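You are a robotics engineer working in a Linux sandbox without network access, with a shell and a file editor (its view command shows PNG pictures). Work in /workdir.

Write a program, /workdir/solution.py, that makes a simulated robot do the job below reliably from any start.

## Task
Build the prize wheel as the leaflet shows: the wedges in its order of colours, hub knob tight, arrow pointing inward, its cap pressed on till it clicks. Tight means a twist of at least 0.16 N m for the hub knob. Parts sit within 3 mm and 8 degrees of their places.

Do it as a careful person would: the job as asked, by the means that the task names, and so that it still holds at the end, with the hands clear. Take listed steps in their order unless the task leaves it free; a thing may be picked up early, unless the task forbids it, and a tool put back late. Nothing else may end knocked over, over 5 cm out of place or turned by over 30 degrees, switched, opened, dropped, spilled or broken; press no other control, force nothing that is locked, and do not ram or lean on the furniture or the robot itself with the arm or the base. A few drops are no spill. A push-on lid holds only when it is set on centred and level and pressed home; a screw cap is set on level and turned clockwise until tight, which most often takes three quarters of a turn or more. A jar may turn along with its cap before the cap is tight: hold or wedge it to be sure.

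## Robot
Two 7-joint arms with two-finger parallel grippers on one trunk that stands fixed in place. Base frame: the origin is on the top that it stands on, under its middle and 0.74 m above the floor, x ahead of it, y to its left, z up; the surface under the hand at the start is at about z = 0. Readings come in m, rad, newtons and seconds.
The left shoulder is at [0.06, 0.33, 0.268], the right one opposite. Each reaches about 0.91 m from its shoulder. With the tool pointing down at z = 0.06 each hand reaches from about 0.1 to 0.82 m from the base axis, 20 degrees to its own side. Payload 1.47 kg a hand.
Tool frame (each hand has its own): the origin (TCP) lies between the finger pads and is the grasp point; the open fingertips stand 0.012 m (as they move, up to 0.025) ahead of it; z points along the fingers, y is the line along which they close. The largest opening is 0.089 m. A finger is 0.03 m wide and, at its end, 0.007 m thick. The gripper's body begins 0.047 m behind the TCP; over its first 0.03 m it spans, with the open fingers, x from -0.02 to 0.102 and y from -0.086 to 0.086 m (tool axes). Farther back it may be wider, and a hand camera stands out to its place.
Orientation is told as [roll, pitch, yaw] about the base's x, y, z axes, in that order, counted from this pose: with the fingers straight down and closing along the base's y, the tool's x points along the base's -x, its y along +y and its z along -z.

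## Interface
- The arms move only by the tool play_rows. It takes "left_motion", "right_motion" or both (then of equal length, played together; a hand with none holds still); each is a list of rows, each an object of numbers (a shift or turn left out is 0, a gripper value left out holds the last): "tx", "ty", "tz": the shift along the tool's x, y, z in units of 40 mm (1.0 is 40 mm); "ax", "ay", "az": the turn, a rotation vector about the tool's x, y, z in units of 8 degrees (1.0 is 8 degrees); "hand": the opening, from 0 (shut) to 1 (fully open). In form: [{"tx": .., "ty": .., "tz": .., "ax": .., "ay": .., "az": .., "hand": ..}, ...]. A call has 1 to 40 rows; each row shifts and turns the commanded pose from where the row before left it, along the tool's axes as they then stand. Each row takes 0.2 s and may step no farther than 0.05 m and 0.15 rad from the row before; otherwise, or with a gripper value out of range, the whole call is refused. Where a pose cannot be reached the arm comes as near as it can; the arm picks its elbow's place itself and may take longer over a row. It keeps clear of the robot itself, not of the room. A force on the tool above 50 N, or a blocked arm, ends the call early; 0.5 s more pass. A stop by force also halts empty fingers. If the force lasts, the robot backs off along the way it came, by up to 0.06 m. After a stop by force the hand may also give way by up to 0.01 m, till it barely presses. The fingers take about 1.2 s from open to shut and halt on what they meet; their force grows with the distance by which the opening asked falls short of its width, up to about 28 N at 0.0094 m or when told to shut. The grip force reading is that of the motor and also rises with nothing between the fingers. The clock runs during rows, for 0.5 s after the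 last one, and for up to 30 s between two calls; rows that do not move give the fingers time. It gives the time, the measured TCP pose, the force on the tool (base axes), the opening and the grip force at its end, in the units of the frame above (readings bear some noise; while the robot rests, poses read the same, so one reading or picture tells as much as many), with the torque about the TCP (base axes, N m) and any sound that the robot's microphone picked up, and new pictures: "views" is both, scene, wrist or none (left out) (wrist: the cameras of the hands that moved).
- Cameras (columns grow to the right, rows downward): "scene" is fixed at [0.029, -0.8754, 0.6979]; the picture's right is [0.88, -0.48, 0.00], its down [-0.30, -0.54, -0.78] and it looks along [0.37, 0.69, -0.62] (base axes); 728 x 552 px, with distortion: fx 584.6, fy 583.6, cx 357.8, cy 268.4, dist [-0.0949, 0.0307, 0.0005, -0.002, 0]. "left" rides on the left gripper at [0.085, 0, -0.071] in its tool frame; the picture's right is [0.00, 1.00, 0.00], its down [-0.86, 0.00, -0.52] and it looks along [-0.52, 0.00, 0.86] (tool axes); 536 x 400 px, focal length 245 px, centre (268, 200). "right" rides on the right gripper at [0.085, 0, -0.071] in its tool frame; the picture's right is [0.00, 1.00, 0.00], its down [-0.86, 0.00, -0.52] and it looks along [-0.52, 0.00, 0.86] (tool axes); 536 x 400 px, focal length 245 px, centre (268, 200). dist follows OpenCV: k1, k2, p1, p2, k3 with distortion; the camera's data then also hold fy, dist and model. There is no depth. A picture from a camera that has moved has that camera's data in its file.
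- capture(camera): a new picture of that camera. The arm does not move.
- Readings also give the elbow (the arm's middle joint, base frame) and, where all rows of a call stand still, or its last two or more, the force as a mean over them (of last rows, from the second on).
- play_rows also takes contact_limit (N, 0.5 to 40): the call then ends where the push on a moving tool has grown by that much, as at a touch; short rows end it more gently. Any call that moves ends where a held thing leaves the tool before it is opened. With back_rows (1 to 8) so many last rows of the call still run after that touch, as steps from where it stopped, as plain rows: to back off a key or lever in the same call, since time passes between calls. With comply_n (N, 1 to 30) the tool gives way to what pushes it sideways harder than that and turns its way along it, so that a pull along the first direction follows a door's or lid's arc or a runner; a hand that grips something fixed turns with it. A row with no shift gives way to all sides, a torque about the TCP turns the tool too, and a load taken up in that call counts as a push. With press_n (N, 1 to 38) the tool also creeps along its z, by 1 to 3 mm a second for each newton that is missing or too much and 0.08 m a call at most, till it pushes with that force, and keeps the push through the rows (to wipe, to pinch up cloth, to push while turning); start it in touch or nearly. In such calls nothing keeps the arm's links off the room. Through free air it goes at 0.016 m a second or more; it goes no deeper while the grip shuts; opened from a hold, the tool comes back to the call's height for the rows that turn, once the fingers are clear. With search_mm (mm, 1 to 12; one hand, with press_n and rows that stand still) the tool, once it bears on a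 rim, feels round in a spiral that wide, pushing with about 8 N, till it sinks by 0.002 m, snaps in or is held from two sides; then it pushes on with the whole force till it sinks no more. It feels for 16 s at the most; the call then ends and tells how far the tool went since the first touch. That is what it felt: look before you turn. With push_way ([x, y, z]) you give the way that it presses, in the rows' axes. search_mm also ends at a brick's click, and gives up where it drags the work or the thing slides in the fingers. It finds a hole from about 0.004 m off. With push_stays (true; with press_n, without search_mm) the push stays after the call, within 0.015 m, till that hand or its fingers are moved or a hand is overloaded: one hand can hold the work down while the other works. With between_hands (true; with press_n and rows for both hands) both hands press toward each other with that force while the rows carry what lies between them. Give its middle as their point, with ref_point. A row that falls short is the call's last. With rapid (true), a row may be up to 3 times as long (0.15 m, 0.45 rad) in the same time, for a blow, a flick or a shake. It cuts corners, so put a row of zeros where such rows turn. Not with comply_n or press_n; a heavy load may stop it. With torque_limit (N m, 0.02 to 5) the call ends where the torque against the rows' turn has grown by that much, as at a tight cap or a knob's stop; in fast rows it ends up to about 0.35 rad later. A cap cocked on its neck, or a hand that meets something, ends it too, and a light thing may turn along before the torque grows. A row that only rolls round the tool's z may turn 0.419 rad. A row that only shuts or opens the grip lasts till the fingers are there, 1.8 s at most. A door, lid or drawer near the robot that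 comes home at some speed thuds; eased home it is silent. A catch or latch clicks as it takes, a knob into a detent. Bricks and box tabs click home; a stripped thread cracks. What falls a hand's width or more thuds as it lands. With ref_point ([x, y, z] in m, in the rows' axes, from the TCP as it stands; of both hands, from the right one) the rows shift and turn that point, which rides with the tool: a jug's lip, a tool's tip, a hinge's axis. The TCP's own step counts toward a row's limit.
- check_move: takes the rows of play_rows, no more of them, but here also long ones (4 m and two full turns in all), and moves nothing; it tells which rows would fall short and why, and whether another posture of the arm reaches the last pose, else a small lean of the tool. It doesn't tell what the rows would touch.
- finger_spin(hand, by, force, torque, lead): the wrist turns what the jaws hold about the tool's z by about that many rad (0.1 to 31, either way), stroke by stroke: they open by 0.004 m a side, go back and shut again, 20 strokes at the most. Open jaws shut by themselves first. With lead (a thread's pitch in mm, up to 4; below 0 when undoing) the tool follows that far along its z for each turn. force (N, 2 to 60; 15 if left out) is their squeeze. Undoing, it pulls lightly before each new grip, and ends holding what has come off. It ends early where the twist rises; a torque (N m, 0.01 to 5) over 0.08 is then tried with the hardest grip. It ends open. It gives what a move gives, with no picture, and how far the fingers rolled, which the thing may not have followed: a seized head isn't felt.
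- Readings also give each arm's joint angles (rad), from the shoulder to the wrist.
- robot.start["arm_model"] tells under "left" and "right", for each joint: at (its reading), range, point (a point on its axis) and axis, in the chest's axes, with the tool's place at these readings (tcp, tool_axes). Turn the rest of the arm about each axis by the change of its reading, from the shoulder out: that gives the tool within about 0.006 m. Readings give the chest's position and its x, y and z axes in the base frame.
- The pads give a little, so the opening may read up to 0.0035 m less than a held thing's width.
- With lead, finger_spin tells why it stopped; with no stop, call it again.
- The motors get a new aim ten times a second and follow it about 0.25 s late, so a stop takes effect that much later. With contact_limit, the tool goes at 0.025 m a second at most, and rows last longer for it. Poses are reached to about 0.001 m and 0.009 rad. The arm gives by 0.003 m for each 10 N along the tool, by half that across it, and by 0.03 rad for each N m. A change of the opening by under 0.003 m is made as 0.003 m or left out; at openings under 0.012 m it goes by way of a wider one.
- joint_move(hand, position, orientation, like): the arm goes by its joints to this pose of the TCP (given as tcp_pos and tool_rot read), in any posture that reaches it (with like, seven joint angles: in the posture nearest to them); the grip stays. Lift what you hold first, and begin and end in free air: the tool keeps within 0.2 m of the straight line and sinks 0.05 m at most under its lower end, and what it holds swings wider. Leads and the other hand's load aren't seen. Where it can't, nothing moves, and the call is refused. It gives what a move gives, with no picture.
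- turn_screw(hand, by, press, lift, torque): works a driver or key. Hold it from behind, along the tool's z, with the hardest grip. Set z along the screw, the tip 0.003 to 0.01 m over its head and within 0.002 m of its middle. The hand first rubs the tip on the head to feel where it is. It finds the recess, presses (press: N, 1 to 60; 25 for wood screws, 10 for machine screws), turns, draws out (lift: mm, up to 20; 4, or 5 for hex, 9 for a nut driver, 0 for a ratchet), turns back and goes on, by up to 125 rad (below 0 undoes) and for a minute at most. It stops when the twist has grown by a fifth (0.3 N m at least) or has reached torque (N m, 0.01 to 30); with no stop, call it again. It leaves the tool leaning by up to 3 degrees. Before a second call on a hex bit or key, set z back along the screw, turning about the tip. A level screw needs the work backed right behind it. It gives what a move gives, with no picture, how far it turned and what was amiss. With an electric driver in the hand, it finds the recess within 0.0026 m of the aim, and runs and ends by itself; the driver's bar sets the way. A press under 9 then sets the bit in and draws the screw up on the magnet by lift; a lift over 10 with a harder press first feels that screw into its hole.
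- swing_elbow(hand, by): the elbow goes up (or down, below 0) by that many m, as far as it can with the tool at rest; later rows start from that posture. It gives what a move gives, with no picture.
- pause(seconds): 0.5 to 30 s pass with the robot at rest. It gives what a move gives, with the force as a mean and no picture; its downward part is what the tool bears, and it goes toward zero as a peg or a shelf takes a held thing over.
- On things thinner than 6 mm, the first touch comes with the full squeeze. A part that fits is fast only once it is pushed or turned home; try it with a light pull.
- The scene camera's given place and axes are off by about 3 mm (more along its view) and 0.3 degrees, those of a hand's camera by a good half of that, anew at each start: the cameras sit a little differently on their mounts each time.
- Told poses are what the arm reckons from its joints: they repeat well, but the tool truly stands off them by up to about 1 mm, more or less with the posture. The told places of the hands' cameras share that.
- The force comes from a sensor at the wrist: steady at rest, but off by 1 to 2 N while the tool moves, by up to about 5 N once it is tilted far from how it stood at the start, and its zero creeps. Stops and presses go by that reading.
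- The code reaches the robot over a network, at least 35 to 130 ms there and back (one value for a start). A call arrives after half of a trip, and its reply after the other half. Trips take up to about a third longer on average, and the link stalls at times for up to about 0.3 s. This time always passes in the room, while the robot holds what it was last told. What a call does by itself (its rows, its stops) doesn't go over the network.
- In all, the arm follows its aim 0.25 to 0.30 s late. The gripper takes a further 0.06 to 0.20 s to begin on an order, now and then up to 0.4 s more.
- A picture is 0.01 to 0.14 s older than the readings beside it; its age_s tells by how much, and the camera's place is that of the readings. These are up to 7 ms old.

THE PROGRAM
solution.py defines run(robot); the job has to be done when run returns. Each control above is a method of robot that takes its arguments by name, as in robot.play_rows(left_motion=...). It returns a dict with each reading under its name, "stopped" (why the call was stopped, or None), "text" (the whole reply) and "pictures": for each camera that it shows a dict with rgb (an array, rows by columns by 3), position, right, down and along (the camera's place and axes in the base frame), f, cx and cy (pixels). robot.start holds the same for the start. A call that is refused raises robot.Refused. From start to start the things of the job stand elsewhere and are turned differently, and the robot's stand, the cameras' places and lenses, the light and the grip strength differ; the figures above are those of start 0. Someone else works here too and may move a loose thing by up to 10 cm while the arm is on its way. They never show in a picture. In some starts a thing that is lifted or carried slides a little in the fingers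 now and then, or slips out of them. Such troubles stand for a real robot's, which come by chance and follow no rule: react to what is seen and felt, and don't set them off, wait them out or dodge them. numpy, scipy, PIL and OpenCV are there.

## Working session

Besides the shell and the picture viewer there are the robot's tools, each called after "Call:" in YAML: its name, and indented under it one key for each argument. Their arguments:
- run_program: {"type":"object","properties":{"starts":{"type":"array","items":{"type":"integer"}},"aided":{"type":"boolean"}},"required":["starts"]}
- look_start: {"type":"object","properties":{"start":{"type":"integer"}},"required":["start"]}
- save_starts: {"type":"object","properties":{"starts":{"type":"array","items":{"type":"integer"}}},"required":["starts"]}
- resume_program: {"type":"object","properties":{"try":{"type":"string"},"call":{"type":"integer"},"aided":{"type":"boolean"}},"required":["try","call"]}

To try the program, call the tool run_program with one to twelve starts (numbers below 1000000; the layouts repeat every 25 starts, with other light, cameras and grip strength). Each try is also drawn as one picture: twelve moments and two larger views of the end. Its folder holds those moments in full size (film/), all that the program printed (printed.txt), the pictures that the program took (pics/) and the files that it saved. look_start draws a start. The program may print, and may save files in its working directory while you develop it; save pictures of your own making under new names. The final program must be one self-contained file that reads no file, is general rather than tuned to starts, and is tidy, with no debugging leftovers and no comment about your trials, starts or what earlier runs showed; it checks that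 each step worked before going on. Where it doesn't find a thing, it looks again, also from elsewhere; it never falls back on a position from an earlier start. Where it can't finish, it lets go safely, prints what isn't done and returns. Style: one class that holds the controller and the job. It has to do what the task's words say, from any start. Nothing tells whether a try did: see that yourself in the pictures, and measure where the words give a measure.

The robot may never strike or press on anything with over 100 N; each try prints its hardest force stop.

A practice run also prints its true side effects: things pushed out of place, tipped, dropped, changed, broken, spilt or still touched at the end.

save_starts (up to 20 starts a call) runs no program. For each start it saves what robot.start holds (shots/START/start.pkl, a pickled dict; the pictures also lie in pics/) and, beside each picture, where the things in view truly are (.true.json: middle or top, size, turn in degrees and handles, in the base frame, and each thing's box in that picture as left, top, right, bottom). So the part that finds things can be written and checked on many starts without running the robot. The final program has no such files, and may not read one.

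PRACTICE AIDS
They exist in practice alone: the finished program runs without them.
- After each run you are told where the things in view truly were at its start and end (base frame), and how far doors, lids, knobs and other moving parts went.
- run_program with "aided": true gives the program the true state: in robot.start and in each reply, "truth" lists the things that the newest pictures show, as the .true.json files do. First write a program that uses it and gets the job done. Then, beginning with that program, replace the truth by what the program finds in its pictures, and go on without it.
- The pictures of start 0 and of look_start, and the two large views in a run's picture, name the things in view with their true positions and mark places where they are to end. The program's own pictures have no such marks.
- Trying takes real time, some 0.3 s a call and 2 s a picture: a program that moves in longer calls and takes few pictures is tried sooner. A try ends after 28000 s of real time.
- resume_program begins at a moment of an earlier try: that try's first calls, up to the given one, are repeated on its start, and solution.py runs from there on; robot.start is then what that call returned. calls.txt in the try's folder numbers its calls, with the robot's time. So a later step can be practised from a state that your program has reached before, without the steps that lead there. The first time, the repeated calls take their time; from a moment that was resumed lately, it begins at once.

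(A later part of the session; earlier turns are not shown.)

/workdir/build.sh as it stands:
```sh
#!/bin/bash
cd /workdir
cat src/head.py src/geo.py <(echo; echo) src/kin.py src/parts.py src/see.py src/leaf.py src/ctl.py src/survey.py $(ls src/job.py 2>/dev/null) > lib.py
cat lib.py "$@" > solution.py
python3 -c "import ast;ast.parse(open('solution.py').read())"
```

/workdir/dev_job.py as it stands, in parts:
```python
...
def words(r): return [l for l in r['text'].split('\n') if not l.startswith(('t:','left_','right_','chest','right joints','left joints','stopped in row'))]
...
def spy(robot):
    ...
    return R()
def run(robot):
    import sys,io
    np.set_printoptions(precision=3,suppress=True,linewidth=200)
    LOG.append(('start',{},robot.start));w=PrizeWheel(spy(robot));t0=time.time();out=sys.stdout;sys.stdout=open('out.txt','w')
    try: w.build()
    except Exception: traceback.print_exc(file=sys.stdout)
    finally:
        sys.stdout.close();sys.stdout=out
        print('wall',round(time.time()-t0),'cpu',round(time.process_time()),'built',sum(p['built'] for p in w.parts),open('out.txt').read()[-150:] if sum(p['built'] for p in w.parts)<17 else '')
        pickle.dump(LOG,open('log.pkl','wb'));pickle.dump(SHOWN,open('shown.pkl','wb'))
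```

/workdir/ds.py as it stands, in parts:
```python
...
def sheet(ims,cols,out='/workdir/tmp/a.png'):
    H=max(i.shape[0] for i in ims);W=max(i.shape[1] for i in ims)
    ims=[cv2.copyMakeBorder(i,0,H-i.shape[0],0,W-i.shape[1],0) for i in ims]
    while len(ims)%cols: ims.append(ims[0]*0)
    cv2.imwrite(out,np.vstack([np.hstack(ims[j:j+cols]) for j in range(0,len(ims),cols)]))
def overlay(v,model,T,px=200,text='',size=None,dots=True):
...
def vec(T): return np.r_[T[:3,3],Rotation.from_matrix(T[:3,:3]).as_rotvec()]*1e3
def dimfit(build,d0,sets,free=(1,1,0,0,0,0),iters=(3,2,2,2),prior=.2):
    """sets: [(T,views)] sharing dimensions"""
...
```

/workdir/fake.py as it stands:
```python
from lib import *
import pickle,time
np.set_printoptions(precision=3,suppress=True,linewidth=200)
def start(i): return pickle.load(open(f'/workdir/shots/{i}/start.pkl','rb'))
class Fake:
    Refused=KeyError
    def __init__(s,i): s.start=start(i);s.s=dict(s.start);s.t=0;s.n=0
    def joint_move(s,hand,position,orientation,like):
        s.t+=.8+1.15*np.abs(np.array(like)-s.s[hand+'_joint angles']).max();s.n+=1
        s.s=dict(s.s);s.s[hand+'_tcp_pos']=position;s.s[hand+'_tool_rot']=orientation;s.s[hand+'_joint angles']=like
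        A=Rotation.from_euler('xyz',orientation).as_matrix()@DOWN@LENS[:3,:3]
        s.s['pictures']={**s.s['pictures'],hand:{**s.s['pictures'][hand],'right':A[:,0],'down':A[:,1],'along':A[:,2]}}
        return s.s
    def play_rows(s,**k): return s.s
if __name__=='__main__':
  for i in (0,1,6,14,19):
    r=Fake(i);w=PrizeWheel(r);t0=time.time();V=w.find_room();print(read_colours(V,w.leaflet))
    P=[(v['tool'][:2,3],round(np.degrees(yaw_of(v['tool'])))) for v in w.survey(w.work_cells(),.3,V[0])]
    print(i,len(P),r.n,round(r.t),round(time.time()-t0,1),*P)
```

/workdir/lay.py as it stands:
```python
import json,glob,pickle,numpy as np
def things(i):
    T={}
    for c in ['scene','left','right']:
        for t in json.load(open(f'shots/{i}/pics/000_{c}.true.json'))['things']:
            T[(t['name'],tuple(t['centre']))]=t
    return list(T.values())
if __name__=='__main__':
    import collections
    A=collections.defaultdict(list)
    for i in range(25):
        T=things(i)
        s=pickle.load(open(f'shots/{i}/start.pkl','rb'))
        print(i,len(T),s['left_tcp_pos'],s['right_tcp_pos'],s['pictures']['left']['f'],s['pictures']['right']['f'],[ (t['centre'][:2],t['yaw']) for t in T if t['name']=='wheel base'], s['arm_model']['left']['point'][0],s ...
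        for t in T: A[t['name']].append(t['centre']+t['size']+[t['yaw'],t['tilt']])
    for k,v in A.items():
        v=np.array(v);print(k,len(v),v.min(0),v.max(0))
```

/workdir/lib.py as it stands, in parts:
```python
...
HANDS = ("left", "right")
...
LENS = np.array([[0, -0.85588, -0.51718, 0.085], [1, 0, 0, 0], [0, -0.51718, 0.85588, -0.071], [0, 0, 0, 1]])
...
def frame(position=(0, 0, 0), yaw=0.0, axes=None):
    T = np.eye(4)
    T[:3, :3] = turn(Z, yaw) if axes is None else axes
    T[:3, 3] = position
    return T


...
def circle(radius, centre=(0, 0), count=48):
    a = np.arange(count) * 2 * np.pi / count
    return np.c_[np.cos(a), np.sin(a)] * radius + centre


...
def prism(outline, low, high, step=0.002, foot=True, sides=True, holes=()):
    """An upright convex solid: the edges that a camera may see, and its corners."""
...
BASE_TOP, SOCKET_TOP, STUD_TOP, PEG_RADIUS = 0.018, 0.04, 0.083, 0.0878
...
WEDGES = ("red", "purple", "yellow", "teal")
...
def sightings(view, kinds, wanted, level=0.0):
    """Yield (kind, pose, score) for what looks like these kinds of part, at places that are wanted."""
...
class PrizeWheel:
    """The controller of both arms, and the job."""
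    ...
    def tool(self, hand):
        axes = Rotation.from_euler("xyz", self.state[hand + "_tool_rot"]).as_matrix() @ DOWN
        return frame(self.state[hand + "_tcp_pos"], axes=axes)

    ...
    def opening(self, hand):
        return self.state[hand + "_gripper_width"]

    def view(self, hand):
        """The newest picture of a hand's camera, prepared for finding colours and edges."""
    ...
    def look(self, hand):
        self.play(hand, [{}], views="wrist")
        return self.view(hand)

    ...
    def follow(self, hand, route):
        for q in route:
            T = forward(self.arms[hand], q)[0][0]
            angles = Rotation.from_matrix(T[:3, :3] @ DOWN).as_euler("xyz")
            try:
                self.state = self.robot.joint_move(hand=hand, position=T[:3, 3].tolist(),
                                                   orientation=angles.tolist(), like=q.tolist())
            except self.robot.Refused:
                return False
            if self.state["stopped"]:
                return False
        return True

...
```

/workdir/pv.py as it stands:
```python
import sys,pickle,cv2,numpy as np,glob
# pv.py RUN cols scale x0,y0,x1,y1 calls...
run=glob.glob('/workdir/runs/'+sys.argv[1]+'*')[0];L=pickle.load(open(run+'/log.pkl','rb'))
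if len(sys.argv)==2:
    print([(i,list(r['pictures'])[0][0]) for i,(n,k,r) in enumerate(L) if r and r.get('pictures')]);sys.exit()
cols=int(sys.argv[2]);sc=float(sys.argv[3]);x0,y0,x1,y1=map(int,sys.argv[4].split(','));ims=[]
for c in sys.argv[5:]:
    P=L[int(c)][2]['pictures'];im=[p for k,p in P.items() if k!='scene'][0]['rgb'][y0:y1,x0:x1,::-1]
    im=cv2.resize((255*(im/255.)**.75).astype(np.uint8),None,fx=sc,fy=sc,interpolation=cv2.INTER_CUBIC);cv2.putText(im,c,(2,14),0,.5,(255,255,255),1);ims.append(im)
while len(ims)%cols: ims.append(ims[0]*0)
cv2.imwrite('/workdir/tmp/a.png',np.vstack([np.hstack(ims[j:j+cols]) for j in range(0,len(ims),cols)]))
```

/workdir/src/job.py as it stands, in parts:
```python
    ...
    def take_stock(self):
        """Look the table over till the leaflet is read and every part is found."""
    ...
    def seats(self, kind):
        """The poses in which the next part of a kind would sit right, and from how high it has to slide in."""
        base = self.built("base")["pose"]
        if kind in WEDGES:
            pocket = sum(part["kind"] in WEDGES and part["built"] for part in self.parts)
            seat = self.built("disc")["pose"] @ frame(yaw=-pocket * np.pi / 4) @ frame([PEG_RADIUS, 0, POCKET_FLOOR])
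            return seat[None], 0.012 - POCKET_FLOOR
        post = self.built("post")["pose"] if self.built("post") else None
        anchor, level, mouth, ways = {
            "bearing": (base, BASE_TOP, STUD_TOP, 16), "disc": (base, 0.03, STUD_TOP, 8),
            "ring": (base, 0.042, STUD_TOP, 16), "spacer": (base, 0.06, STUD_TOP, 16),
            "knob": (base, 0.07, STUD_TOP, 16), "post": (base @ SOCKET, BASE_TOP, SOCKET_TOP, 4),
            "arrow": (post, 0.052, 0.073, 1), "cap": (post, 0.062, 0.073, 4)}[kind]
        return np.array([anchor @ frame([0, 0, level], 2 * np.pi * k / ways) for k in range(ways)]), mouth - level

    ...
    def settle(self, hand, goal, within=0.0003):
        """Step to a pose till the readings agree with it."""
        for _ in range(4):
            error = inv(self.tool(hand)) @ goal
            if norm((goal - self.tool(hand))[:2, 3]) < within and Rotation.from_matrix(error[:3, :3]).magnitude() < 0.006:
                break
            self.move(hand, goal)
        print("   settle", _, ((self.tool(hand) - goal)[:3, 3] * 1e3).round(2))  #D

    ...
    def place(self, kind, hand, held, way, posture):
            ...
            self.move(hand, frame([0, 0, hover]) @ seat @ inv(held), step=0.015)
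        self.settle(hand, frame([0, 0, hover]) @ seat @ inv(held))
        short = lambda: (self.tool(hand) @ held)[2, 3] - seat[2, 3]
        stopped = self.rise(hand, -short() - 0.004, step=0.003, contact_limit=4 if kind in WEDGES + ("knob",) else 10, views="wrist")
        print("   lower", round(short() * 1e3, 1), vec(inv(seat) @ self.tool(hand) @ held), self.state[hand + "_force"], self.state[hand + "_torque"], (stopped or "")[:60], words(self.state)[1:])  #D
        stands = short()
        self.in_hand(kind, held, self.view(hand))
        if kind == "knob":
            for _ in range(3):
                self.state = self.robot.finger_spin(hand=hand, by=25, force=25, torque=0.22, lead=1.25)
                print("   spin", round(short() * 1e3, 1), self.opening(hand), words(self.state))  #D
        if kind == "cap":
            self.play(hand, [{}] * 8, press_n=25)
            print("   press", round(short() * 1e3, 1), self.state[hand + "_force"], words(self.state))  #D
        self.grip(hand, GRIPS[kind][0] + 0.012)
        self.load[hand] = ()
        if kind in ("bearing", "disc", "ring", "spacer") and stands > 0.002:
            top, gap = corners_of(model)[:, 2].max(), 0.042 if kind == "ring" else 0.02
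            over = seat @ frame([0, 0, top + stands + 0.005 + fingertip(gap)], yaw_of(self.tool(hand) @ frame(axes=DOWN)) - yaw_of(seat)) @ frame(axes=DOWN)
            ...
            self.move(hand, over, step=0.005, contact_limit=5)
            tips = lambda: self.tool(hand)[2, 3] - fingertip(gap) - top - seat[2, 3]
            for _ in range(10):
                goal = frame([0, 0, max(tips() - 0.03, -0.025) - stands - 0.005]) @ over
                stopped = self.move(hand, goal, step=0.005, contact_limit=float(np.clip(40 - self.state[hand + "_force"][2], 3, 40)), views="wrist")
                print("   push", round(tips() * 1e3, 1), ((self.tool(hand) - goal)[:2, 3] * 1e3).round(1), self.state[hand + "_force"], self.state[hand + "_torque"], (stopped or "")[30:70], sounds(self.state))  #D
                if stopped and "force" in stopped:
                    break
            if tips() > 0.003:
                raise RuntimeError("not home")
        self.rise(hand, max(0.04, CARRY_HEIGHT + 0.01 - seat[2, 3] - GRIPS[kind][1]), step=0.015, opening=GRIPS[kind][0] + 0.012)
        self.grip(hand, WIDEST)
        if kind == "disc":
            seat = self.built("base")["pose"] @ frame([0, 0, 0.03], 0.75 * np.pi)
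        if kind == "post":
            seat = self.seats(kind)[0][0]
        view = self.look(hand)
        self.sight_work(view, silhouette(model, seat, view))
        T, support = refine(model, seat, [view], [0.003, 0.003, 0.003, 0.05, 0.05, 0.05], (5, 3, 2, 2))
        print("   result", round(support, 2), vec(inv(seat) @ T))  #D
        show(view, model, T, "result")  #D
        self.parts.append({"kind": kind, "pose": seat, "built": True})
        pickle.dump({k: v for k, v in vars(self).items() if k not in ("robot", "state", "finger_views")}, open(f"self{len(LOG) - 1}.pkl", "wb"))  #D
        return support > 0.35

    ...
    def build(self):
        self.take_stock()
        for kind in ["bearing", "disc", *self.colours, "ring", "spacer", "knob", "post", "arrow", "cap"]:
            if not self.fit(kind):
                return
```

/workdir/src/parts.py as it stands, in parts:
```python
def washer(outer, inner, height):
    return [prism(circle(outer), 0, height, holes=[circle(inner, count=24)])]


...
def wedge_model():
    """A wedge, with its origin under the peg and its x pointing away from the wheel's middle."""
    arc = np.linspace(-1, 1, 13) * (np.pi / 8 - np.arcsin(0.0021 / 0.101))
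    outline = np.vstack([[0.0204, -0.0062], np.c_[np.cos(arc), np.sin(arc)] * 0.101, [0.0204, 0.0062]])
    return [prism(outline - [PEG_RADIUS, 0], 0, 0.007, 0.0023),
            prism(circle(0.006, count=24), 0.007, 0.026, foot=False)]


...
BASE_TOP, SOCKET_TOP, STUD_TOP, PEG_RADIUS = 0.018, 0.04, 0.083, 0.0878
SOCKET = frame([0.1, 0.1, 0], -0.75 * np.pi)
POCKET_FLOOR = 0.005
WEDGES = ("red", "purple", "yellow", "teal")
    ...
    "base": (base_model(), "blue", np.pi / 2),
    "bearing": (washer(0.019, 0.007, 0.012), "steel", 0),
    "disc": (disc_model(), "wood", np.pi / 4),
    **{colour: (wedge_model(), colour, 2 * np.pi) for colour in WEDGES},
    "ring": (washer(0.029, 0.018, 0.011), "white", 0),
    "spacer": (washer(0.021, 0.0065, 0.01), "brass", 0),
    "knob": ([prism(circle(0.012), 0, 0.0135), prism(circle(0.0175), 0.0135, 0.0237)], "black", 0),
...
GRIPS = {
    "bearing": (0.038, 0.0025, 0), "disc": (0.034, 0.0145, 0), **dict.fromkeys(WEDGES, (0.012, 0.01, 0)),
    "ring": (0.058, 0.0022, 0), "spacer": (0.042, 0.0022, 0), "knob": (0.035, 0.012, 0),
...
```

View /workdir/tmp/a.png

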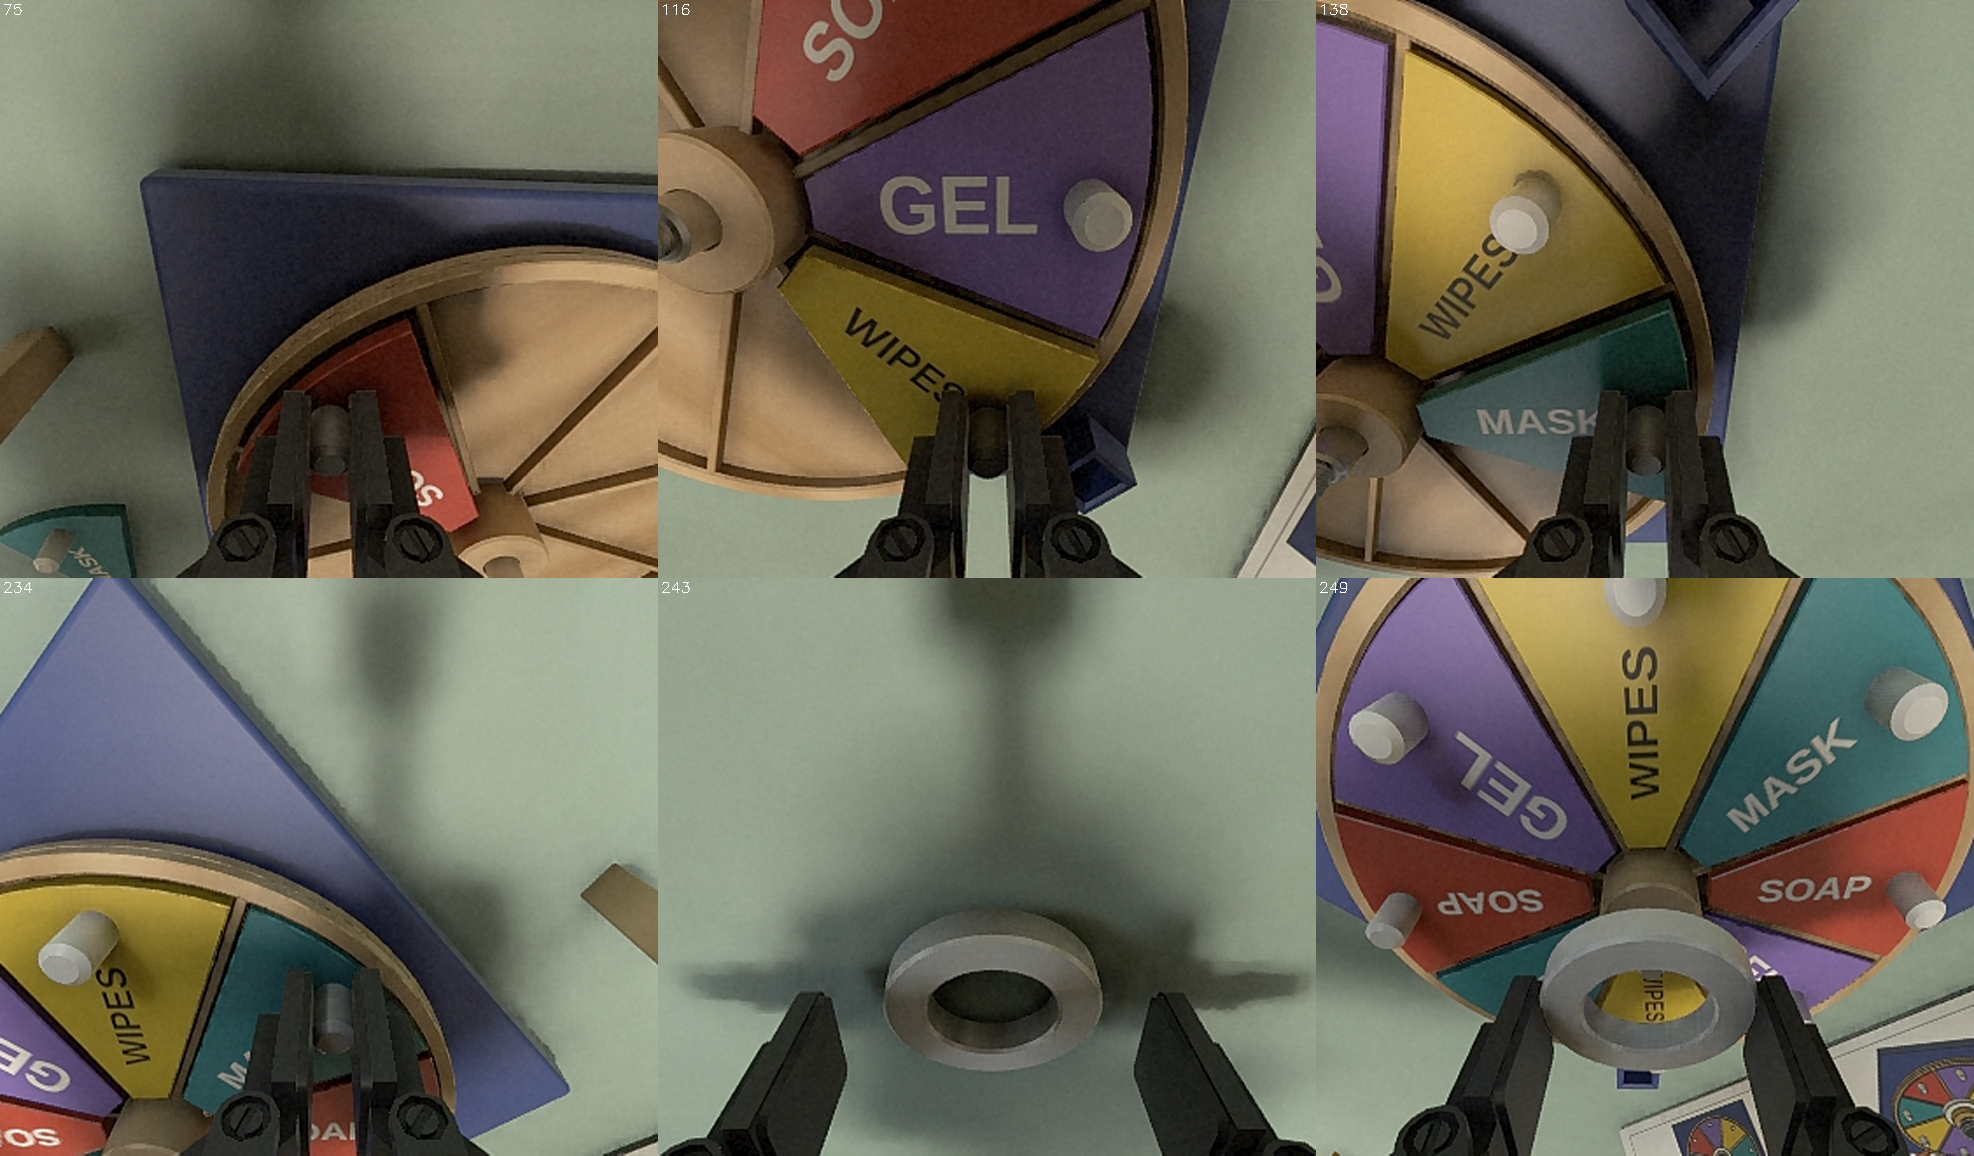

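```bash
cd /workdir && cat > rl.py <<'EOF'
from ds import *
def load(run):
    run=glob.glob('/workdir/runs/'+run+'*')[0];L=pickle.load(open(run+'/log.pkl','rb'))
    class R: start=L[0][2]
    w=PrizeWheel(R);V={}
    for i,(n,k,r) in enumerate(L):
        if not r: continue
        w.state=r
        for h in (r.get('pictures') or {}):
            if h in HANDS: v=w.view(h);v['hand']=h;v['opening']=w.opening(h);V[i if i else h]=v
    return w,L,V
def picks(L,V,kinds):
    out=[]
    G=[i for i,(n,k,r) in enumerate(L) if n=='play_rows' and any(k.get(h+'_motion')==[{'hand':0.0}] for h in HANDS)]
    for g,kind in zip(G,kinds):
        c=[i for i in V if isinstance(i,int) and i<g][-2:];a,b=V[c[0]],V[c[1]]
        s=[(sc,T) for _,T,sc in sightings(a,[kind],lambda p:norm(p[:2]-b['tool'][:2,3])<.1) if norm(T[:2,3]-b['tool'][:2,3])<.03]
        out.append((kind,max(s,key=lambda x:x[0])[1],c,g))
    return out
ORDER=['bearing','disc']+list(WEDGES)*2+['ring','spacer','knob','post','arrow','cap']
EOF
cat > t10.py <<'EOF'
from rl import *
S={}
for run in ('012_start0','012_start3','008_start3'):
    w,L,V=load(run);print(run,[vec(inv(LENS)@w.lens[h]).round(1) for h in HANDS])
    for kind,T,c,g in picks(L,V,ORDER):
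        S.setdefault('wedge' if kind in WEDGES else kind,[]).append((T,[V[i] for i in c]))
pickle.dump(S,open('tmp/picks.pkl','wb'))
EOF
python3 t10.py; cat > t11.py <<'EOF'
from rl import *
S=pickle.load(open('tmp/picks.pkl','rb'))
def wedge(R,side,inner,low,high,pr,ph,side2):
    arc=np.linspace(-1,1,13)*(np.pi/8-np.arcsin(side/R));a2=np.linspace(1,-1,5)*(np.pi/8-np.arcsin(side2/inner))
    o=np.vstack([np.c_[np.cos(arc),np.sin(arc)]*R,np.c_[np.cos(a2),np.sin(a2)]*inner])
    e,c=prism(o-[PEG_RADIUS,0],low,high,1,sides=False);E=[]
    for r,(a,b) in zip(e.reshape(-1,2,12),zip(o,np.roll(o,-1,0))):
        L=norm(b-a);n=30 if L>.05 else 2 if L>.0045 else 1
        for x in r: E.append(np.c_[x[:3]+np.outer(((np.arange(n)+.5)/n-.5)*L,x[3:6]),np.tile(x[3:],(n,1))])
    return [(np.vstack(E),c),prism(circle(pr,count=24),.007,ph,1,foot=False,sides=False)]
d0=dict(R=101,side=2.1,inner=21.3,low=0,high=7,pr=6,ph=26,side2=2.1)
M,Ts=dimfit(wedge,d0,S['wedge'],free=(1,1,1,0,0,1),iters=(4,3,2,2,2))
print(np.round([T[2,3]*1e3 for T in Ts],1))
ims=[overlay(v,M,T,330) for T,(_,vs) in list(zip(Ts,S['wedge']))[::3][:6] for v in vs]
W=lambda R,r,low,high:[prism(circle(R),low,high,1,sides=False,holes=[circle(r,count=24)])]
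for k,d in (('ring',dict(R=29,r=18,low=0,high=11)),('bearing',dict(R=19,r=7,low=0,high=12)),('spacer',dict(R=21,r=6.5,low=0,high=10))):
    M,Ts=dimfit(W,d,S[k],free=(1,1,0,0,0,0),iters=(6,4,3,2,2));ims+=[overlay(v,M,Ts[-1],330) for v in S[k][-1][1]]
sheet(ims,6)
EOF
python3 t11.py
```

```text
012_start0 [array([-0.3,  0.6, -0.7,  0.5, -0.1, -0. ]), array([-0. , -0.2, -0.7,  1. , -1.3,  1.2])]
012_start3 [array([-0.3,  0.2, -0.4,  0.8,  0.2,  0.3]), array([-0.8,  0.5,  0.3,  0.6, -1.8, -1.1])]
008_start3 [array([-0.3,  0.2, -0.3,  0.7,  0.2,  0.4]), array([-0.9,  0.5,  0.3,  0.7, -1.5, -1.1])]
{'R': 100.9, 'side': 2.23, 'inner': 20.92, 'low': 0.91, 'high': 7.7, 'pr': 6.02, 'ph': 24.08, 'side2': 2.25} sup 0.9 rms 0.2
[-0.3 -0.5  0.1  0.1  0.1  0.  -0.5 -0.2 -0.  -0.9 -0.1 -0.1  0.1  0.4 -0.3 -0.6 -0.3 -0.7  0.5  0.3 -0.3 -0.  -0.4  0.2]
{'R': 28.93, 'r': 17.53, 'low': 1.84, 'high': 10.8} sup 0.9 rms 0.22
{'R': 18.57, 'r': 7.37, 'low': 3.2, 'high': 12.15} sup 0.84 rms 0.22
{'R': 20.98, 'r': 6.37, 'low': 1.22, 'high': 9.68} sup 0.88 rms 0.22
```

View /workdir/tmp/a.png

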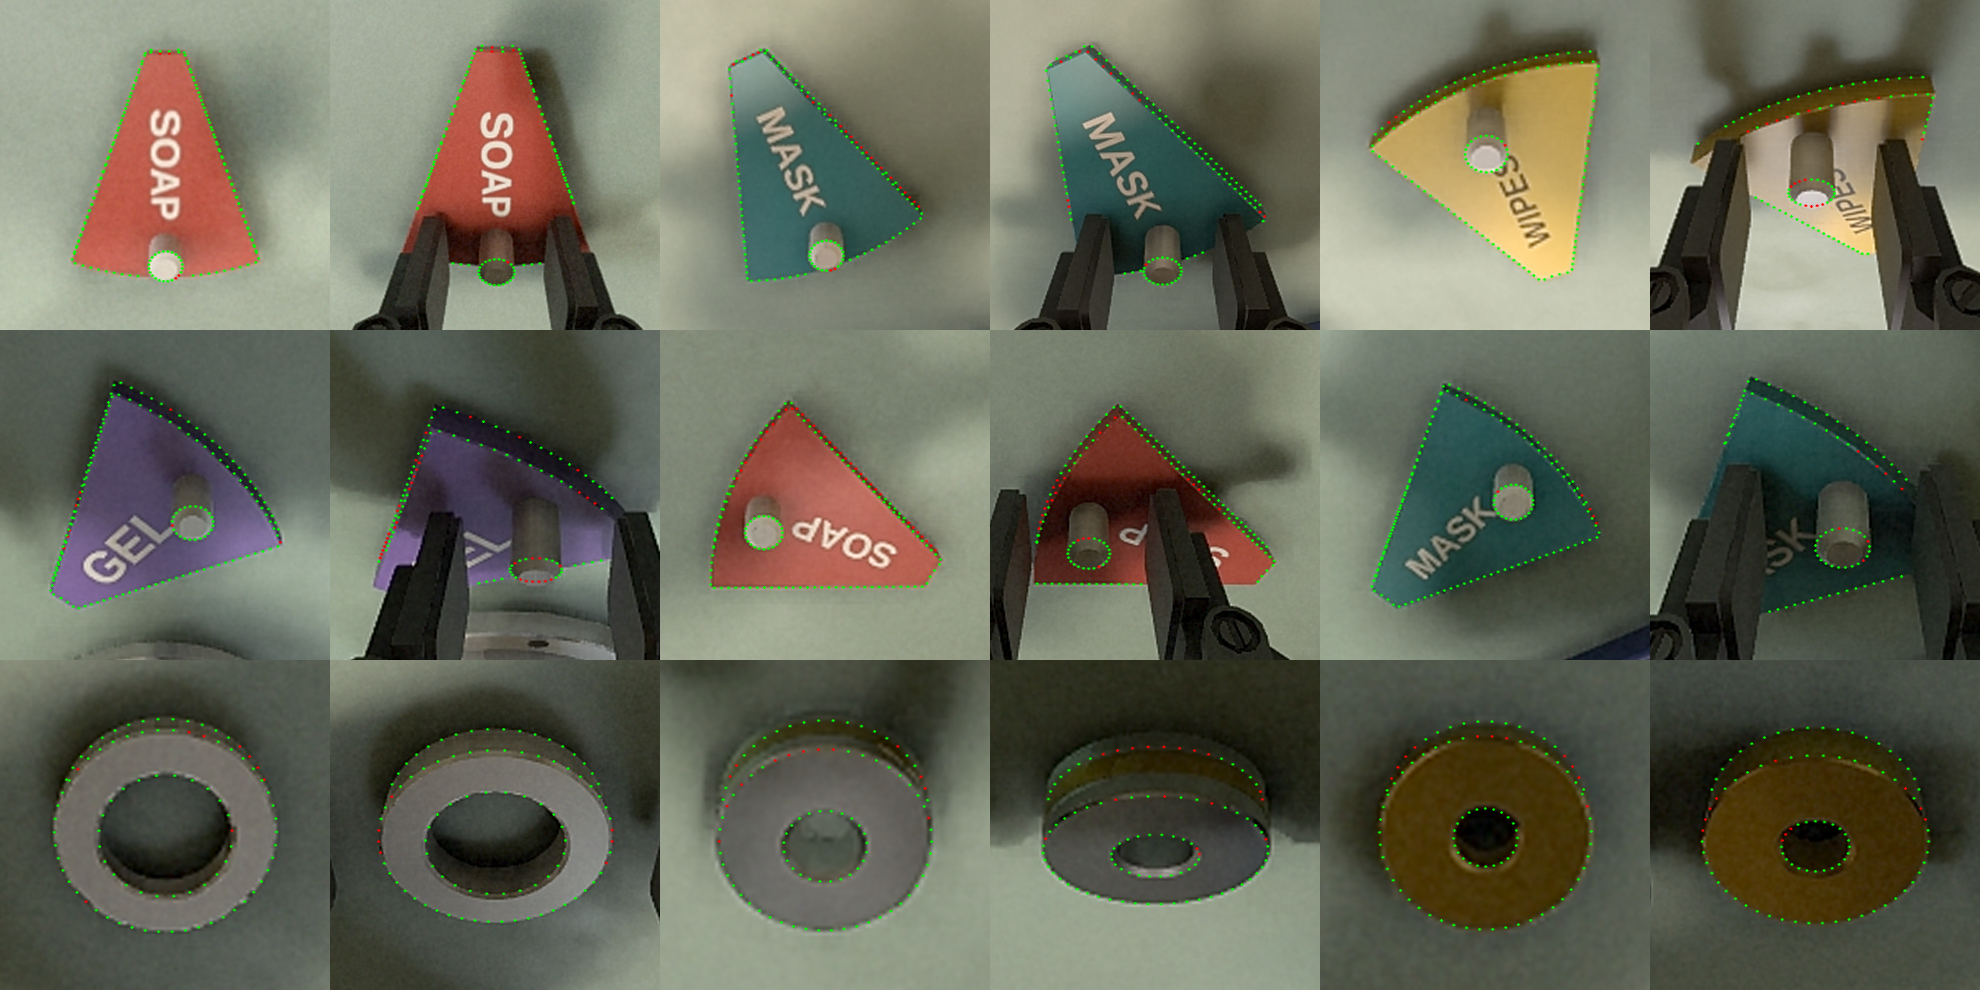

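```bash
cd /workdir && python3 - <<'EOF'
s=open('src/parts.py').read()
s=s.replace('''def washer(outer, inner, height):
    return [prism(circle(outer), 0, height, holes=[circle(inner, count=24)])]''','''def washer(outer, inner, low, high):
    return [prism(circle(outer), low, high, holes=[circle(inner, count=24)])]''')
s=s.replace("np.arcsin(0.0021 / 0.101))","np.arcsin(0.0022 / 0.101))").replace("[[0.0204, -0.0062], np.c_[np.cos(arc), np.sin(arc)] * 0.101, [0.0204, 0.0062]]","[[0.0205, -0.0061], np.c_[np.cos(arc), np.sin(arc)] * 0.1009, [0.0205, 0.0061]]")
s=s.replace("[PEG_RADIUS, 0], 0, 0.007, 0.0023)","[PEG_RADIUS, 0], 0.0008, 0.0076, 0.0023)").replace("prism(circle(0.006, count=24), 0.007, 0.026, foot=False)]","prism(circle(0.006, count=24), 0.008, 0.0241, foot=False)]")
s=s.replace("washer(0.019, 0.007, 0.012)","washer(0.0189, 0.007, 0.0007, 0.0116)").replace("washer(0.029, 0.018, 0.011)","washer(0.029, 0.0175, 0.0015, 0.0108)").replace("washer(0.021, 0.0065, 0.01)","washer(0.021, 0.0064, 0.001, 0.0095)")
s=s.replace("POCKET_FLOOR = 0.005","POCKET_FLOOR = 0.006").replace("(0.012, 0.01, 0)","(0.012, 0.011, 0)")
open('src/parts.py','w').write(s)
s=open('src/job.py').read()
s=s.replace("(base, BASE_TOP, STUD_TOP, 16), \"disc\": (base, 0.03,","(base, 0.02, STUD_TOP, 16), \"disc\": (base, 0.032,").replace("(base, 0.042,","(base, 0.046,").replace("(base, 0.06,","(base, 0.062,").replace("(base, 0.07,","(base, 0.072,").replace("(base @ SOCKET, BASE_TOP,","(base @ SOCKET, 0.02,")
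s=s.replace("0.012 - POCKET_FLOOR","0.008").replace("frame([0, 0, 0.03], 0.75","frame([0, 0, 0.032], 0.75").replace("tips() > 0.003","tips() > 0.004")
s=s.replace('''        self.take_stock()
        for kind in ["bearing", "disc", *self.colours, "ring", "spacer", "knob", "post", "arrow", "cap"]:''','''        if not self.parts:  #D
            self.take_stock()
        for kind in ["bearing", "disc", *self.colours, "ring", "spacer", "knob", "post", "arrow", "cap"][sum(p["built"] for p in self.parts) - 1:]:''')
s=s.replace('''            for _ in range(3):
                self.state = self.robot.finger_spin(hand=hand, by=25, force=25, torque=0.22, lead=1.25)
                print("   spin", round(short() * 1e3, 1), self.opening(hand), words(self.state))  #D''','''            for _ in range(4):
                self.state = self.robot.finger_spin(hand=hand, by=20, force=25, torque=0.22, lead=1.25)
                print("   spin", self.state["t"], round(short() * 1e3, 1), vec(inv(seat) @ self.tool(hand) @ held), self.opening(hand), self.state[hand + "_force"], self.state["stopped"], words(self.state), [k for k in self.state if k[:4] not in ("left", "righ")])  #D
                self.look(hand)''')
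s=s.replace("return support > 0.35","return True")
open('src/job.py','w').write(s)
s=open('dev_job.py').read()
s=s.replace("t0=time.time();out=sys.stdout","resume(w);t0=time.time();out=sys.stdout").replace("w=PrizeWheel(spy(robot))","w=PrizeWheel(spy(robot)) if not RESUME else PrizeWheel.__new__(PrizeWheel)")
s=s.replace("def run(robot):","""RESUME=None
def resume(w): pass
def run(robot):
    global ROBOT
    ROBOT=robot""")
open('dev_job.py','w').write(s)
EOF
cat > dev_res.py <<'EOF'
RESUME='/workdir/runs/012_start3/self238.pkl'
def resume(w):
    vars(w).update(pickle.load(open(RESUME,'rb')));w.robot=spy(ROBOT);w.state=ROBOT.start;w.finger_views={h:[0]*4 for h in HANDS}
    for p in w.parts:
        if p['built'] and p['kind']!='base': p['pose'][2,3]={'bearing':.02,'disc':.032}.get(p['kind'],.038)
EOF
./build.sh dev_job.py dev_res.py
```

```text
(no output)
```

Call:
resume_program:
  try: "012_start3"
  call: 238

```text
start 3: the program ran to its end; ended at 715 s after 138 calls; force stops 0; side effects: none; picture: runs/013_start3/film.png
truly, at the start (base frame, m): wheel base middle [0.381, 0.086, 0.042], turned -89.0 degrees; thrust bearing middle [0.276, -0.453, 0.006], turned -124.0 degrees; wheel disc middle [0.444, -0.2, 0.015], turned -80.0 degrees; teal wedge middle [0.287, 0.276, 0.013], turned 17.0 degrees; yellow wedge middle [0.272, 0.475, 0.013], turned -88.0 degrees; purple wedge middle [0.621, 0.379, 0.013], turned -6.0 degrees; red wedge middle [0.412, 0.383, 0.013], turned 111.0 degrees; teal wedge middle [0.556, 0.533, 0.013], turned 96.0 degrees; yellow wedge middle [0.173, 0.092, 0.013], turned -115.0 degrees; purple wedge middle [0.149, 0.249, 0.013], turned -90.0 degrees; red wedge middle [0.393, 0.514, 0.013], turned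 -15.0 degrees; keeper ring middle [0.142, -0.133, 0.006], turned 84.0 degrees; brass spacer middle [0.264, -0.221, 0.005], turned -56.0 degrees; pointer post middle [0.428, 0.263, 0.037], turned -74.0 degrees; pointer arrow middle [0.457, -0.404, 0.005], turned -57.0 degrees; hub knob middle [0.61, -0.381, 0.014], turned -161.0 degrees
truly, at the end (base frame, m): wheel base middle [0.381, 0.085, 0.042], turned -89.0 degrees; wheel disc middle [0.381, 0.085, 0.047], turned -39.0 degrees; teal wedge middle [0.375, 0.146, 0.051], turned 95.0 degrees; yellow wedge middle [0.428, 0.047, 0.051], turned -39.0 degrees; purple wedge middle [0.321, 0.079, 0.051], turned -174.0 degrees; red wedge middle [0.342, 0.037, 0.051], turned -129.0 degrees; teal wedge middle [0.387, 0.025, 0.051], turned -84.0 degrees; yellow wedge middle [0.335, 0.123, 0.051], turned 141.0 degrees; purple wedge middle [0.44, 0.091, 0.051], turned 6.0 degrees; red wedge middle [0.42, 0.133, 0.051], turned 51.0 degrees; keeper ring middle [0.382, 0.085, 0.052], turned -4.0 degrees; brass spacer middle [0.381, 0.085, 0.067], turned 14.0 degrees; pointer post middle [0.483, -0.012, 0.057], turned -134.0 degrees; pointer arrow middle [0.47, 0.002, 0.076], turned -48.0 degrees; hub knob middle [0.381, 0.085, 0.087], turned -109.0 degrees; pointer cap middle [0.563, 0.14, 0.01], turned -133.0 degrees
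wall 1176 cpu 12 built 17
```

```bash
cd /workdir && for r in runs/013*; do echo $r; cat $r/out.txt | grep -vE "seen|width" | sed 's/stopped in row.*changed//; s/\[[^]]*\] \[[^]]*\] lean/lean/' | cut -c1-520 | head -90; done
```

```text
runs/013_start3
t=339.5 ring right 2.06 lean -0.2
   at grasp 0.92 [ 141.1 -133.4   -0.8   -0.     0.     0. ] [ 0.4  1.1 -1.  -2.4  1.   2.8]
   settle 3 [-0.08  0.32 -0.4 ]
   in hand 0.92 [ 0.3  0.2  0.1 -0.4  0.5  0. ] 0.92 [-0.1 -0.3 -0.2 -9.8 12.  -0. ]
   work base 0.53 [ -1.   -0.5   0.1  -0.   -0.9 -20.8]
   work disc 0.56 [-0.   0.   0.  -0.7 -0.  -1. ]
   in hand 0.85 [ 0.1  0.1  0.1 -0.3  0.3  0. ] 0.87 [-0.1 -0.1  0.  -4.5  6.9  0. ]
   work base 0.5 [-0.1  0.1 -0.1  0.7 -0.5 -1.3]
   work disc 0.53 [ 0.  -0.  -0.  -0.9  0.   0.2]
   settle 3 [ 0.47 -1.22 -0.38]
   lower -0.2 [-0.5  0.4 -0.2 -1.4  6.1 -5.7] [-0.8, -0.3, 5.3] [-0.14, 0.07, 0.02]  []
   in hand 0.71 [ 0.2  0.1  0.  -0.3  0.2  0. ] 0.71 [-0.1 -0.2  0.  -8.9  9.3  0. ]
   work base 0.57 [ 0.4 -0.6 -0.2  2.3  0.4 10.8]
   work disc 0.6 [ 0.  -0.   0.1 -1.4 -1.8  0.3]
   result 0.68 [ -0.4   0.   -1.  -11.9  10.7  -2.1]
t=374.4 spacer left 0.68 lean 0.0
   at grasp 0.89 [ 262.6 -221.8    0.2    0.    -0.    -0. ] [-0.4  0.3  1.1  0.   0.   5.1]
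   settle 0 [-0.09  0.48 -1.09]
   in hand 0.77 [-0.   0.1  0.   0.   0.   0. ] 0.77 [-0.   0.2 -0.   1.5 -0.6 -0. ]
   work base 0.6 [ 0.7  0.6 -0.2 -0.7 -0.2 -8.4]
   work disc 0.65 [ 0.1 -0.   0.1  0.4  1.2 -0.7]
   in hand 0.78 [ 0.   0.   0.   0.1  0.  -0. ] 0.78 [-0.   0.   0.1  3.   2.4 -0. ]
   work base 0.54 [ 0.2 -0.1  0.2 -0.9  0.2  2.5]
   work disc 0.56 [-0.1  0.1  0.   0.8 -0.4  1.3]
   settle 3 [-0.08 -0.13  0.52]
   lower 0.5 [ 0.3 -0.   0.5 -6.   1.9 -1.9] [-0.2, 0.4, -0.2] [-0.01, 0.03, 0.02]  []
   in hand 0.76 [-0.1 -0.2  0.   0.1 -0.  -0. ] 0.74 [-0.1 -0.2  0.3 13.6 -7.7  0. ]
   work base 0.61 [ 0.1 -0.2 -0.2 -0.9  1.3  2.4]
   work disc 0.63 [-0.   0.  -0.1  1.4 -0.5  0.4]
   result 0.78 [ 0.7  0.7 -0.4 25.5  9.   0.9]
t=410.3 knob right 0.24 lean 0.0
   at grasp 0.81 [ 609.8 -380.1    0.4    0.     0.    -0. ] [-0.5 -0.  -0.  -0.  -2.  -3.5]
   settle 0 [-0.17  0.45  0.02]
   in hand 0.73 [-0.1  0.1  0.   0.1  0.   0. ] 0.77 [-0.1  0.2 -0.  15.8  5.   0. ]
   work base 0.65 [-1.4  0.1  0.1 -0.4 -0.8 -5.8]
   work disc 0.68 [ 0.1 -0.1 -0.1 -0.1  1.3 -1. ]
   in hand 0.69 [ 0.  -0.1  0.   0.   0.1  0. ] 0.69 [-0.  -0.1  0.1  9.7 12.   0. ]
   work base 0.65 [ 0.3 -0.1  0.1 -1.2 -0.9  0.5]
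   work disc 0.65 [ 0.1 -0.   0.1  0.1  1.9 -0.6]
   settle 0 [0.05 0.15 0.24]
   lower 9.5 [ 0.   0.1  9.5 -2.5  0.4 -3.4] [0.1, 0.6, 0.5] [-0.04, 0.01, 0.01]  []
   in hand 0.71 [-0.   0.1  0.   0.1  0.  -0. ] 0.77 [-0.1  0.3  0.  15.7  9.3  0. ]
   spin 496.9 6.7 [   -0.3     0.2     6.7    18.6    16.1 -1584.3] 0.0536 [-0.1, 0.3, 0.0] None ['fingers rolled: 17.279', 'strokes: 7'] ['stopped', 'text', 't', 'chest position', 'chest axes', 'fingers rolled', 'strokes', 'pictures']
   spin 565.6 3.8 [   -0.      0.7     3.8    18.3    21.1 -1591.2] 0.0532 [0.1, 0.2, 0.1] None ['fingers rolled: 15.708', 'strokes: 6'] ['stopped', 'text', 't', 'chest position', 'chest axes', 'fingers rolled', 'strokes', 'pictures']
STOPPED 67 finger_spin the twist at the wrist rose to the torque asked for
   spin 603.4 3.4 [   0.9    1.     3.4   27.2  -24.2 1135.7] 0.0532 [0.3, 0.1, 0.2] the twist at the wrist rose to the torque asked for ['fingers rolled: 4.503', 'strokes: 4', 'stopped: the twist at the wrist rose to the torque asked for'] ['stopped', 'text', 't', 'chest position', 'chest axes', 'fingers rolled', 'strokes', 'pictures']
STOPPED 69 finger_spin the twist at the wrist rose to the torque asked for
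   spin 617.0 3.4 [   1.     1.     3.4   28.   -22.8 1090.6] 0.0524 [0.5, 0.2, -0.1] the twist at the wrist rose to the torque asked for ['fingers rolled: 0.017', 'strokes: 2', 'stopped: the twist at the wrist rose to the torque asked for'] ['stopped', 'text', 't', 'chest position', 'chest axes', 'fingers rolled', 'strokes', 'pictures']
   work base 0.58 [ 0.3 -0.3 -0.2 -2.2  1.4 -1.9]
   work disc 0.6 [-0.5  0.1  0.3  1.1 -2.5  8.8]
   result 0.88 [ 0.4  0.4  2.2  4.2 -0.2 -3.1]
t=622.2 post left 0.19 lean 0.0
   at grasp 0.97 [426.9 261.9  -0.2  -0.    0.  285.6] [ 0.   0.1  0.   0.   0.  -4. ]
   settle 0 [ 0.07 -0.13 -0.05]
   in hand 0.89 [-0.1 -0.1  0.   0.9 -0.2 11.2] 0.92 [-0.   0.  -0.1  3.8 -2.5  4.2]
   work base 0.68 [  0.5   0.2   0.2  -0.1  -0.7 -20.3]
   work disc 0.73 [ 0.  -0.5 -0.2  0.3 -0.3  6.5]
   in hand 0.92 [ 0.   0.   0.   0.4 -0.1  3.5] 0.91 [-0.   0.1 -0.2  2.  -4.1 -2.9]
   work base 0.63 [-0.3 -0.3 -0.1  0.3 -0.2  1.6]
   work disc 0.65 [ 0.1 -0.1 -0.  -0.1 -0.4  1.3]
   settle 0 [ 0.14  0.14 -0.05]
   lower 18.1 [ 0.1  0.4 18.1 -0.3 -0.9  1.1] [-0.2, 0.9, 0.4] [-0.02, 0.08, 0.02]   []
   in hand 0.92 [-0.2 -0.  -0.   0.1  0.3 -0.9] 0.92 [-0.1  0.1  0.3  0.7  6.8 -7.4]
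   work base 0.61 [ 0.2  0.  -0.   0.3 -0.7 -1. ]
   work disc 0.59 [-0.1 -0.2  0.1 -0.8  0.1  4.1]
   result 0.86 [  2.7   0.4   2.5  -7.7 -64.   -3.2]
t=651.2 arrow right 0.78 lean 0.0
   at grasp 0.96 [ 467.3 -419.4   -1.1    0.     0.  2149.5] [ 0.7 -0.4 -1.6  2.   5.   1.5]
   settle 3 [ 0.02 -0.35  0.75]
   in hand 0.78 [ 0.5  0.3 -0.   0.   0.1 -6.1] 0.78 [ 0.3  0.4  0.2  8.5  6.4 -6.1]
   work base 0.66 [-1.7  0.2  0.4  0.6  0.2 -3.5]
   work disc 0.69 [ 0.1 -0.1  0.1 -0.2 -0.2 -5.5]
   in hand 0.73 [ 0.  -0.  -0.   0.   0.1  0.1] 0.78 [-1.8  0.4  1.8 27.1 16.6 -5.1]
   work base 0.63 [ 0.8 -0.   0.2  0.4  0.4  1.5]
   work disc 0.67 [ 0.2 -0.1 -0.1 -0.1 -0.1  2.1]
   settle 3 [-0.09 -0.52 -0.35]
   lower -1.7 [ 0.1 -0.6 -1.7 -0.3 -0.6 -2. ] [-0.6, 0.4, 2.9] [-0.03, 0.07, -0.01]  []
   in hand 0.79 [-0.3 -0.1  0.  -0.   0.   3.4] 0.81 [-0.9 -0.2  0.7 -1.4 10.8  4.3]
   work base 0.62 [-0.4 -0.3 -0.8  1.2 -0.1  4. ]
   work disc 0.61 [ 0.1  0.1  0.1 -0.5  0.  -0.1]
   result 0.61 [ -0.2  -0.3  -0.    7.9  30.3 -15.5]
t=683.5 cap right 1.6 lean 0.0
   at grasp 0.85 [ 309.3 -358.4   -1.5    0.    -0.   703.3] [ -0.3   0.1  -1.4   7.   -0.1 -27.7]
   settle 1 [0.08 0.14 0.1 ]
   in hand 0.86 [ 0.9 -0.   0.   0.   0.2 -2. ] 1.0 [   2.2   -0.    -0.7    2.4 -146.3   -2.1]
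   work base 0.65 [-0.1  0.1  0.2 -0.3 -0.2 -0.4]
   work disc 0.73 [ 0.   0.   0.2 -0.3 -0.3 -7. ]
   in hand 0.92 [-0.   0.  -0.   0.   0.2 -1.7] 1.0 [ 0.6  0.  -1.1  4.1 20.9 -6.1]
   work base 0.6 [ 0.2  0.2 -0.1  0.3  0.4 -0.5]
   work disc 0.71 [ 0.  -0.   0.1 -0.3 -0.4 -0.3]
```

```bash
cd /workdir && tail -8 runs/013*/out.txt | cut -c1-250; python3 pv.py 013_start3
```

```text
   work disc 0.71 [ 0.  -0.   0.1 -0.3 -0.4 -0.3]
   settle 1 [-0.07  0.09  0.51]
   lower 9.3 [-0.5 -1.   9.3  2.6 -0.2 -5. ] [0.4, 0.2, 0.8] [-0.02, 0.03, -0.01] stopped in row 6 (right hand): the force on the tool changed []
   in hand 1.0 [ 0.   0.   0.  -0.   0.2  2.1] 0.95 [ 0.2  0.  -0.5  4.3 18.3 -3.5]
   press 9.0 [-1.9, -2.2, 25.0] []
   work base 0.64 [-0.3 -0.2 -0.2 -0.1 -0.   1.7]
   work disc 0.7 [-0.1 -0.1  0.2  0.3  0.2  5.5]
   result 0.47 [  1.8   0.3   0.2  -3.5 -20.4 -16.4]
[(0, 'r'), (2, 'r'), (5, 'r'), (13, 'r'), (15, 'r'), (21, 'r'), (25, 'r'), (29, 'l'), (32, 'l'), (36, 'l'), (38, 'l'), (44, 'l'), (48, 'l'), (50, 'r'), (53, 'r'), (58, 'r'), (60, 'r'), (62, 'r'), (64, 'r'), (66, 'r'), (68, 'r'), (70, 'r'), (74, 'r'), (77, 'l'), (80, 'l'), (85, 'l'), (87, 'l'), (89, 'l'), (93, 'l'), (95, 'r'), (98, 'r'), (106, 'r'), (108, 'r'), (114, 'r'), (118, 'r'), (120, 'r'), (123, 'r'), (128, 'r'), (130, 'r'), (133, 'r'), (138, 'r')]
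```

View /workdir/runs/013_start3/film.png

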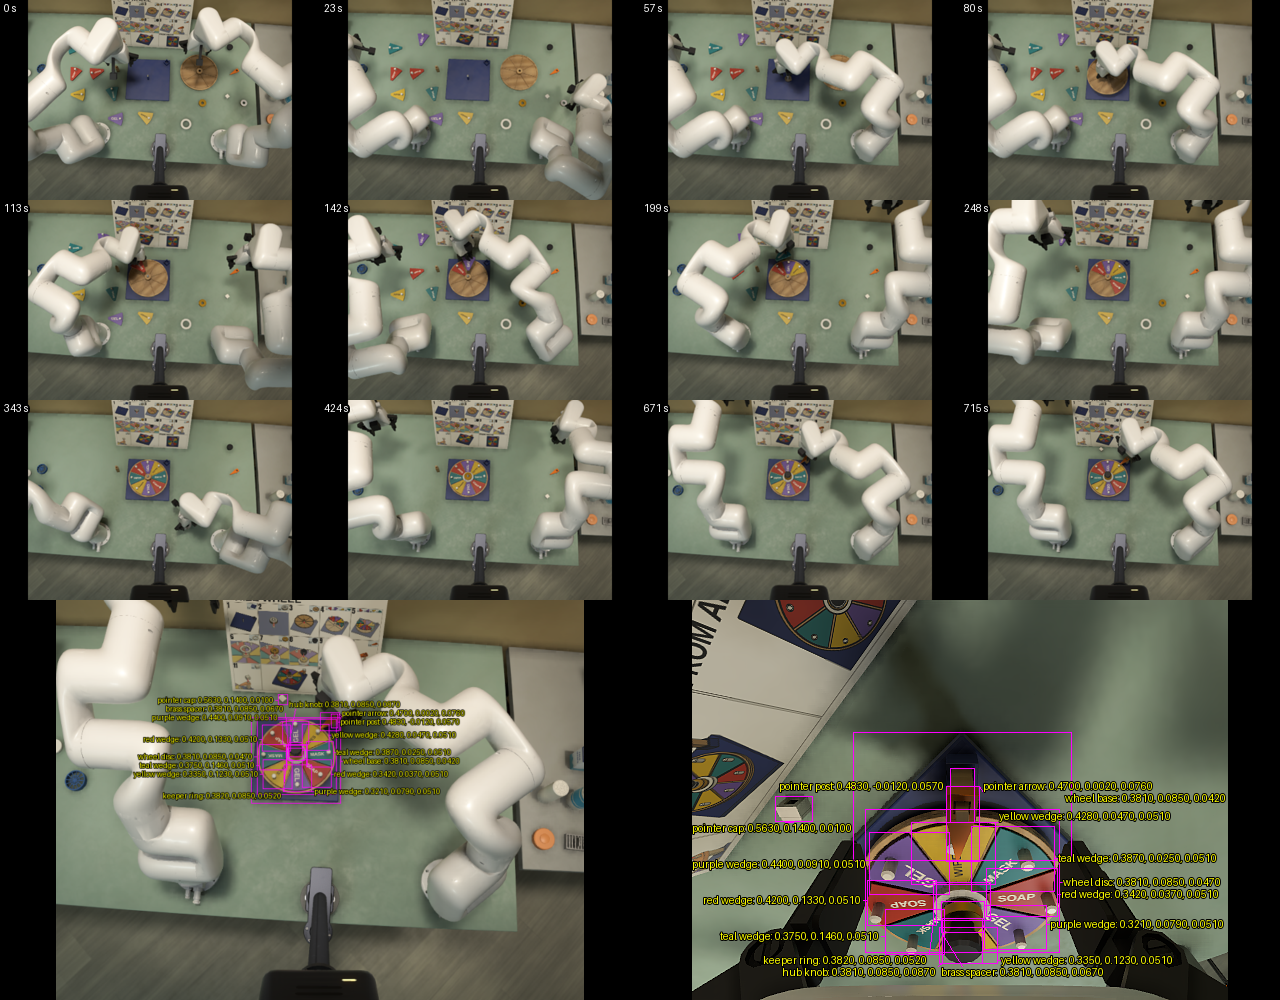

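```bash
cd /workdir && python3 pv.py 013_start3 5 2.2 178,110,358,330 85 87 89 93 106 108 114 118 120 123 128 130 133 138 62
```

```text
(no output)
```

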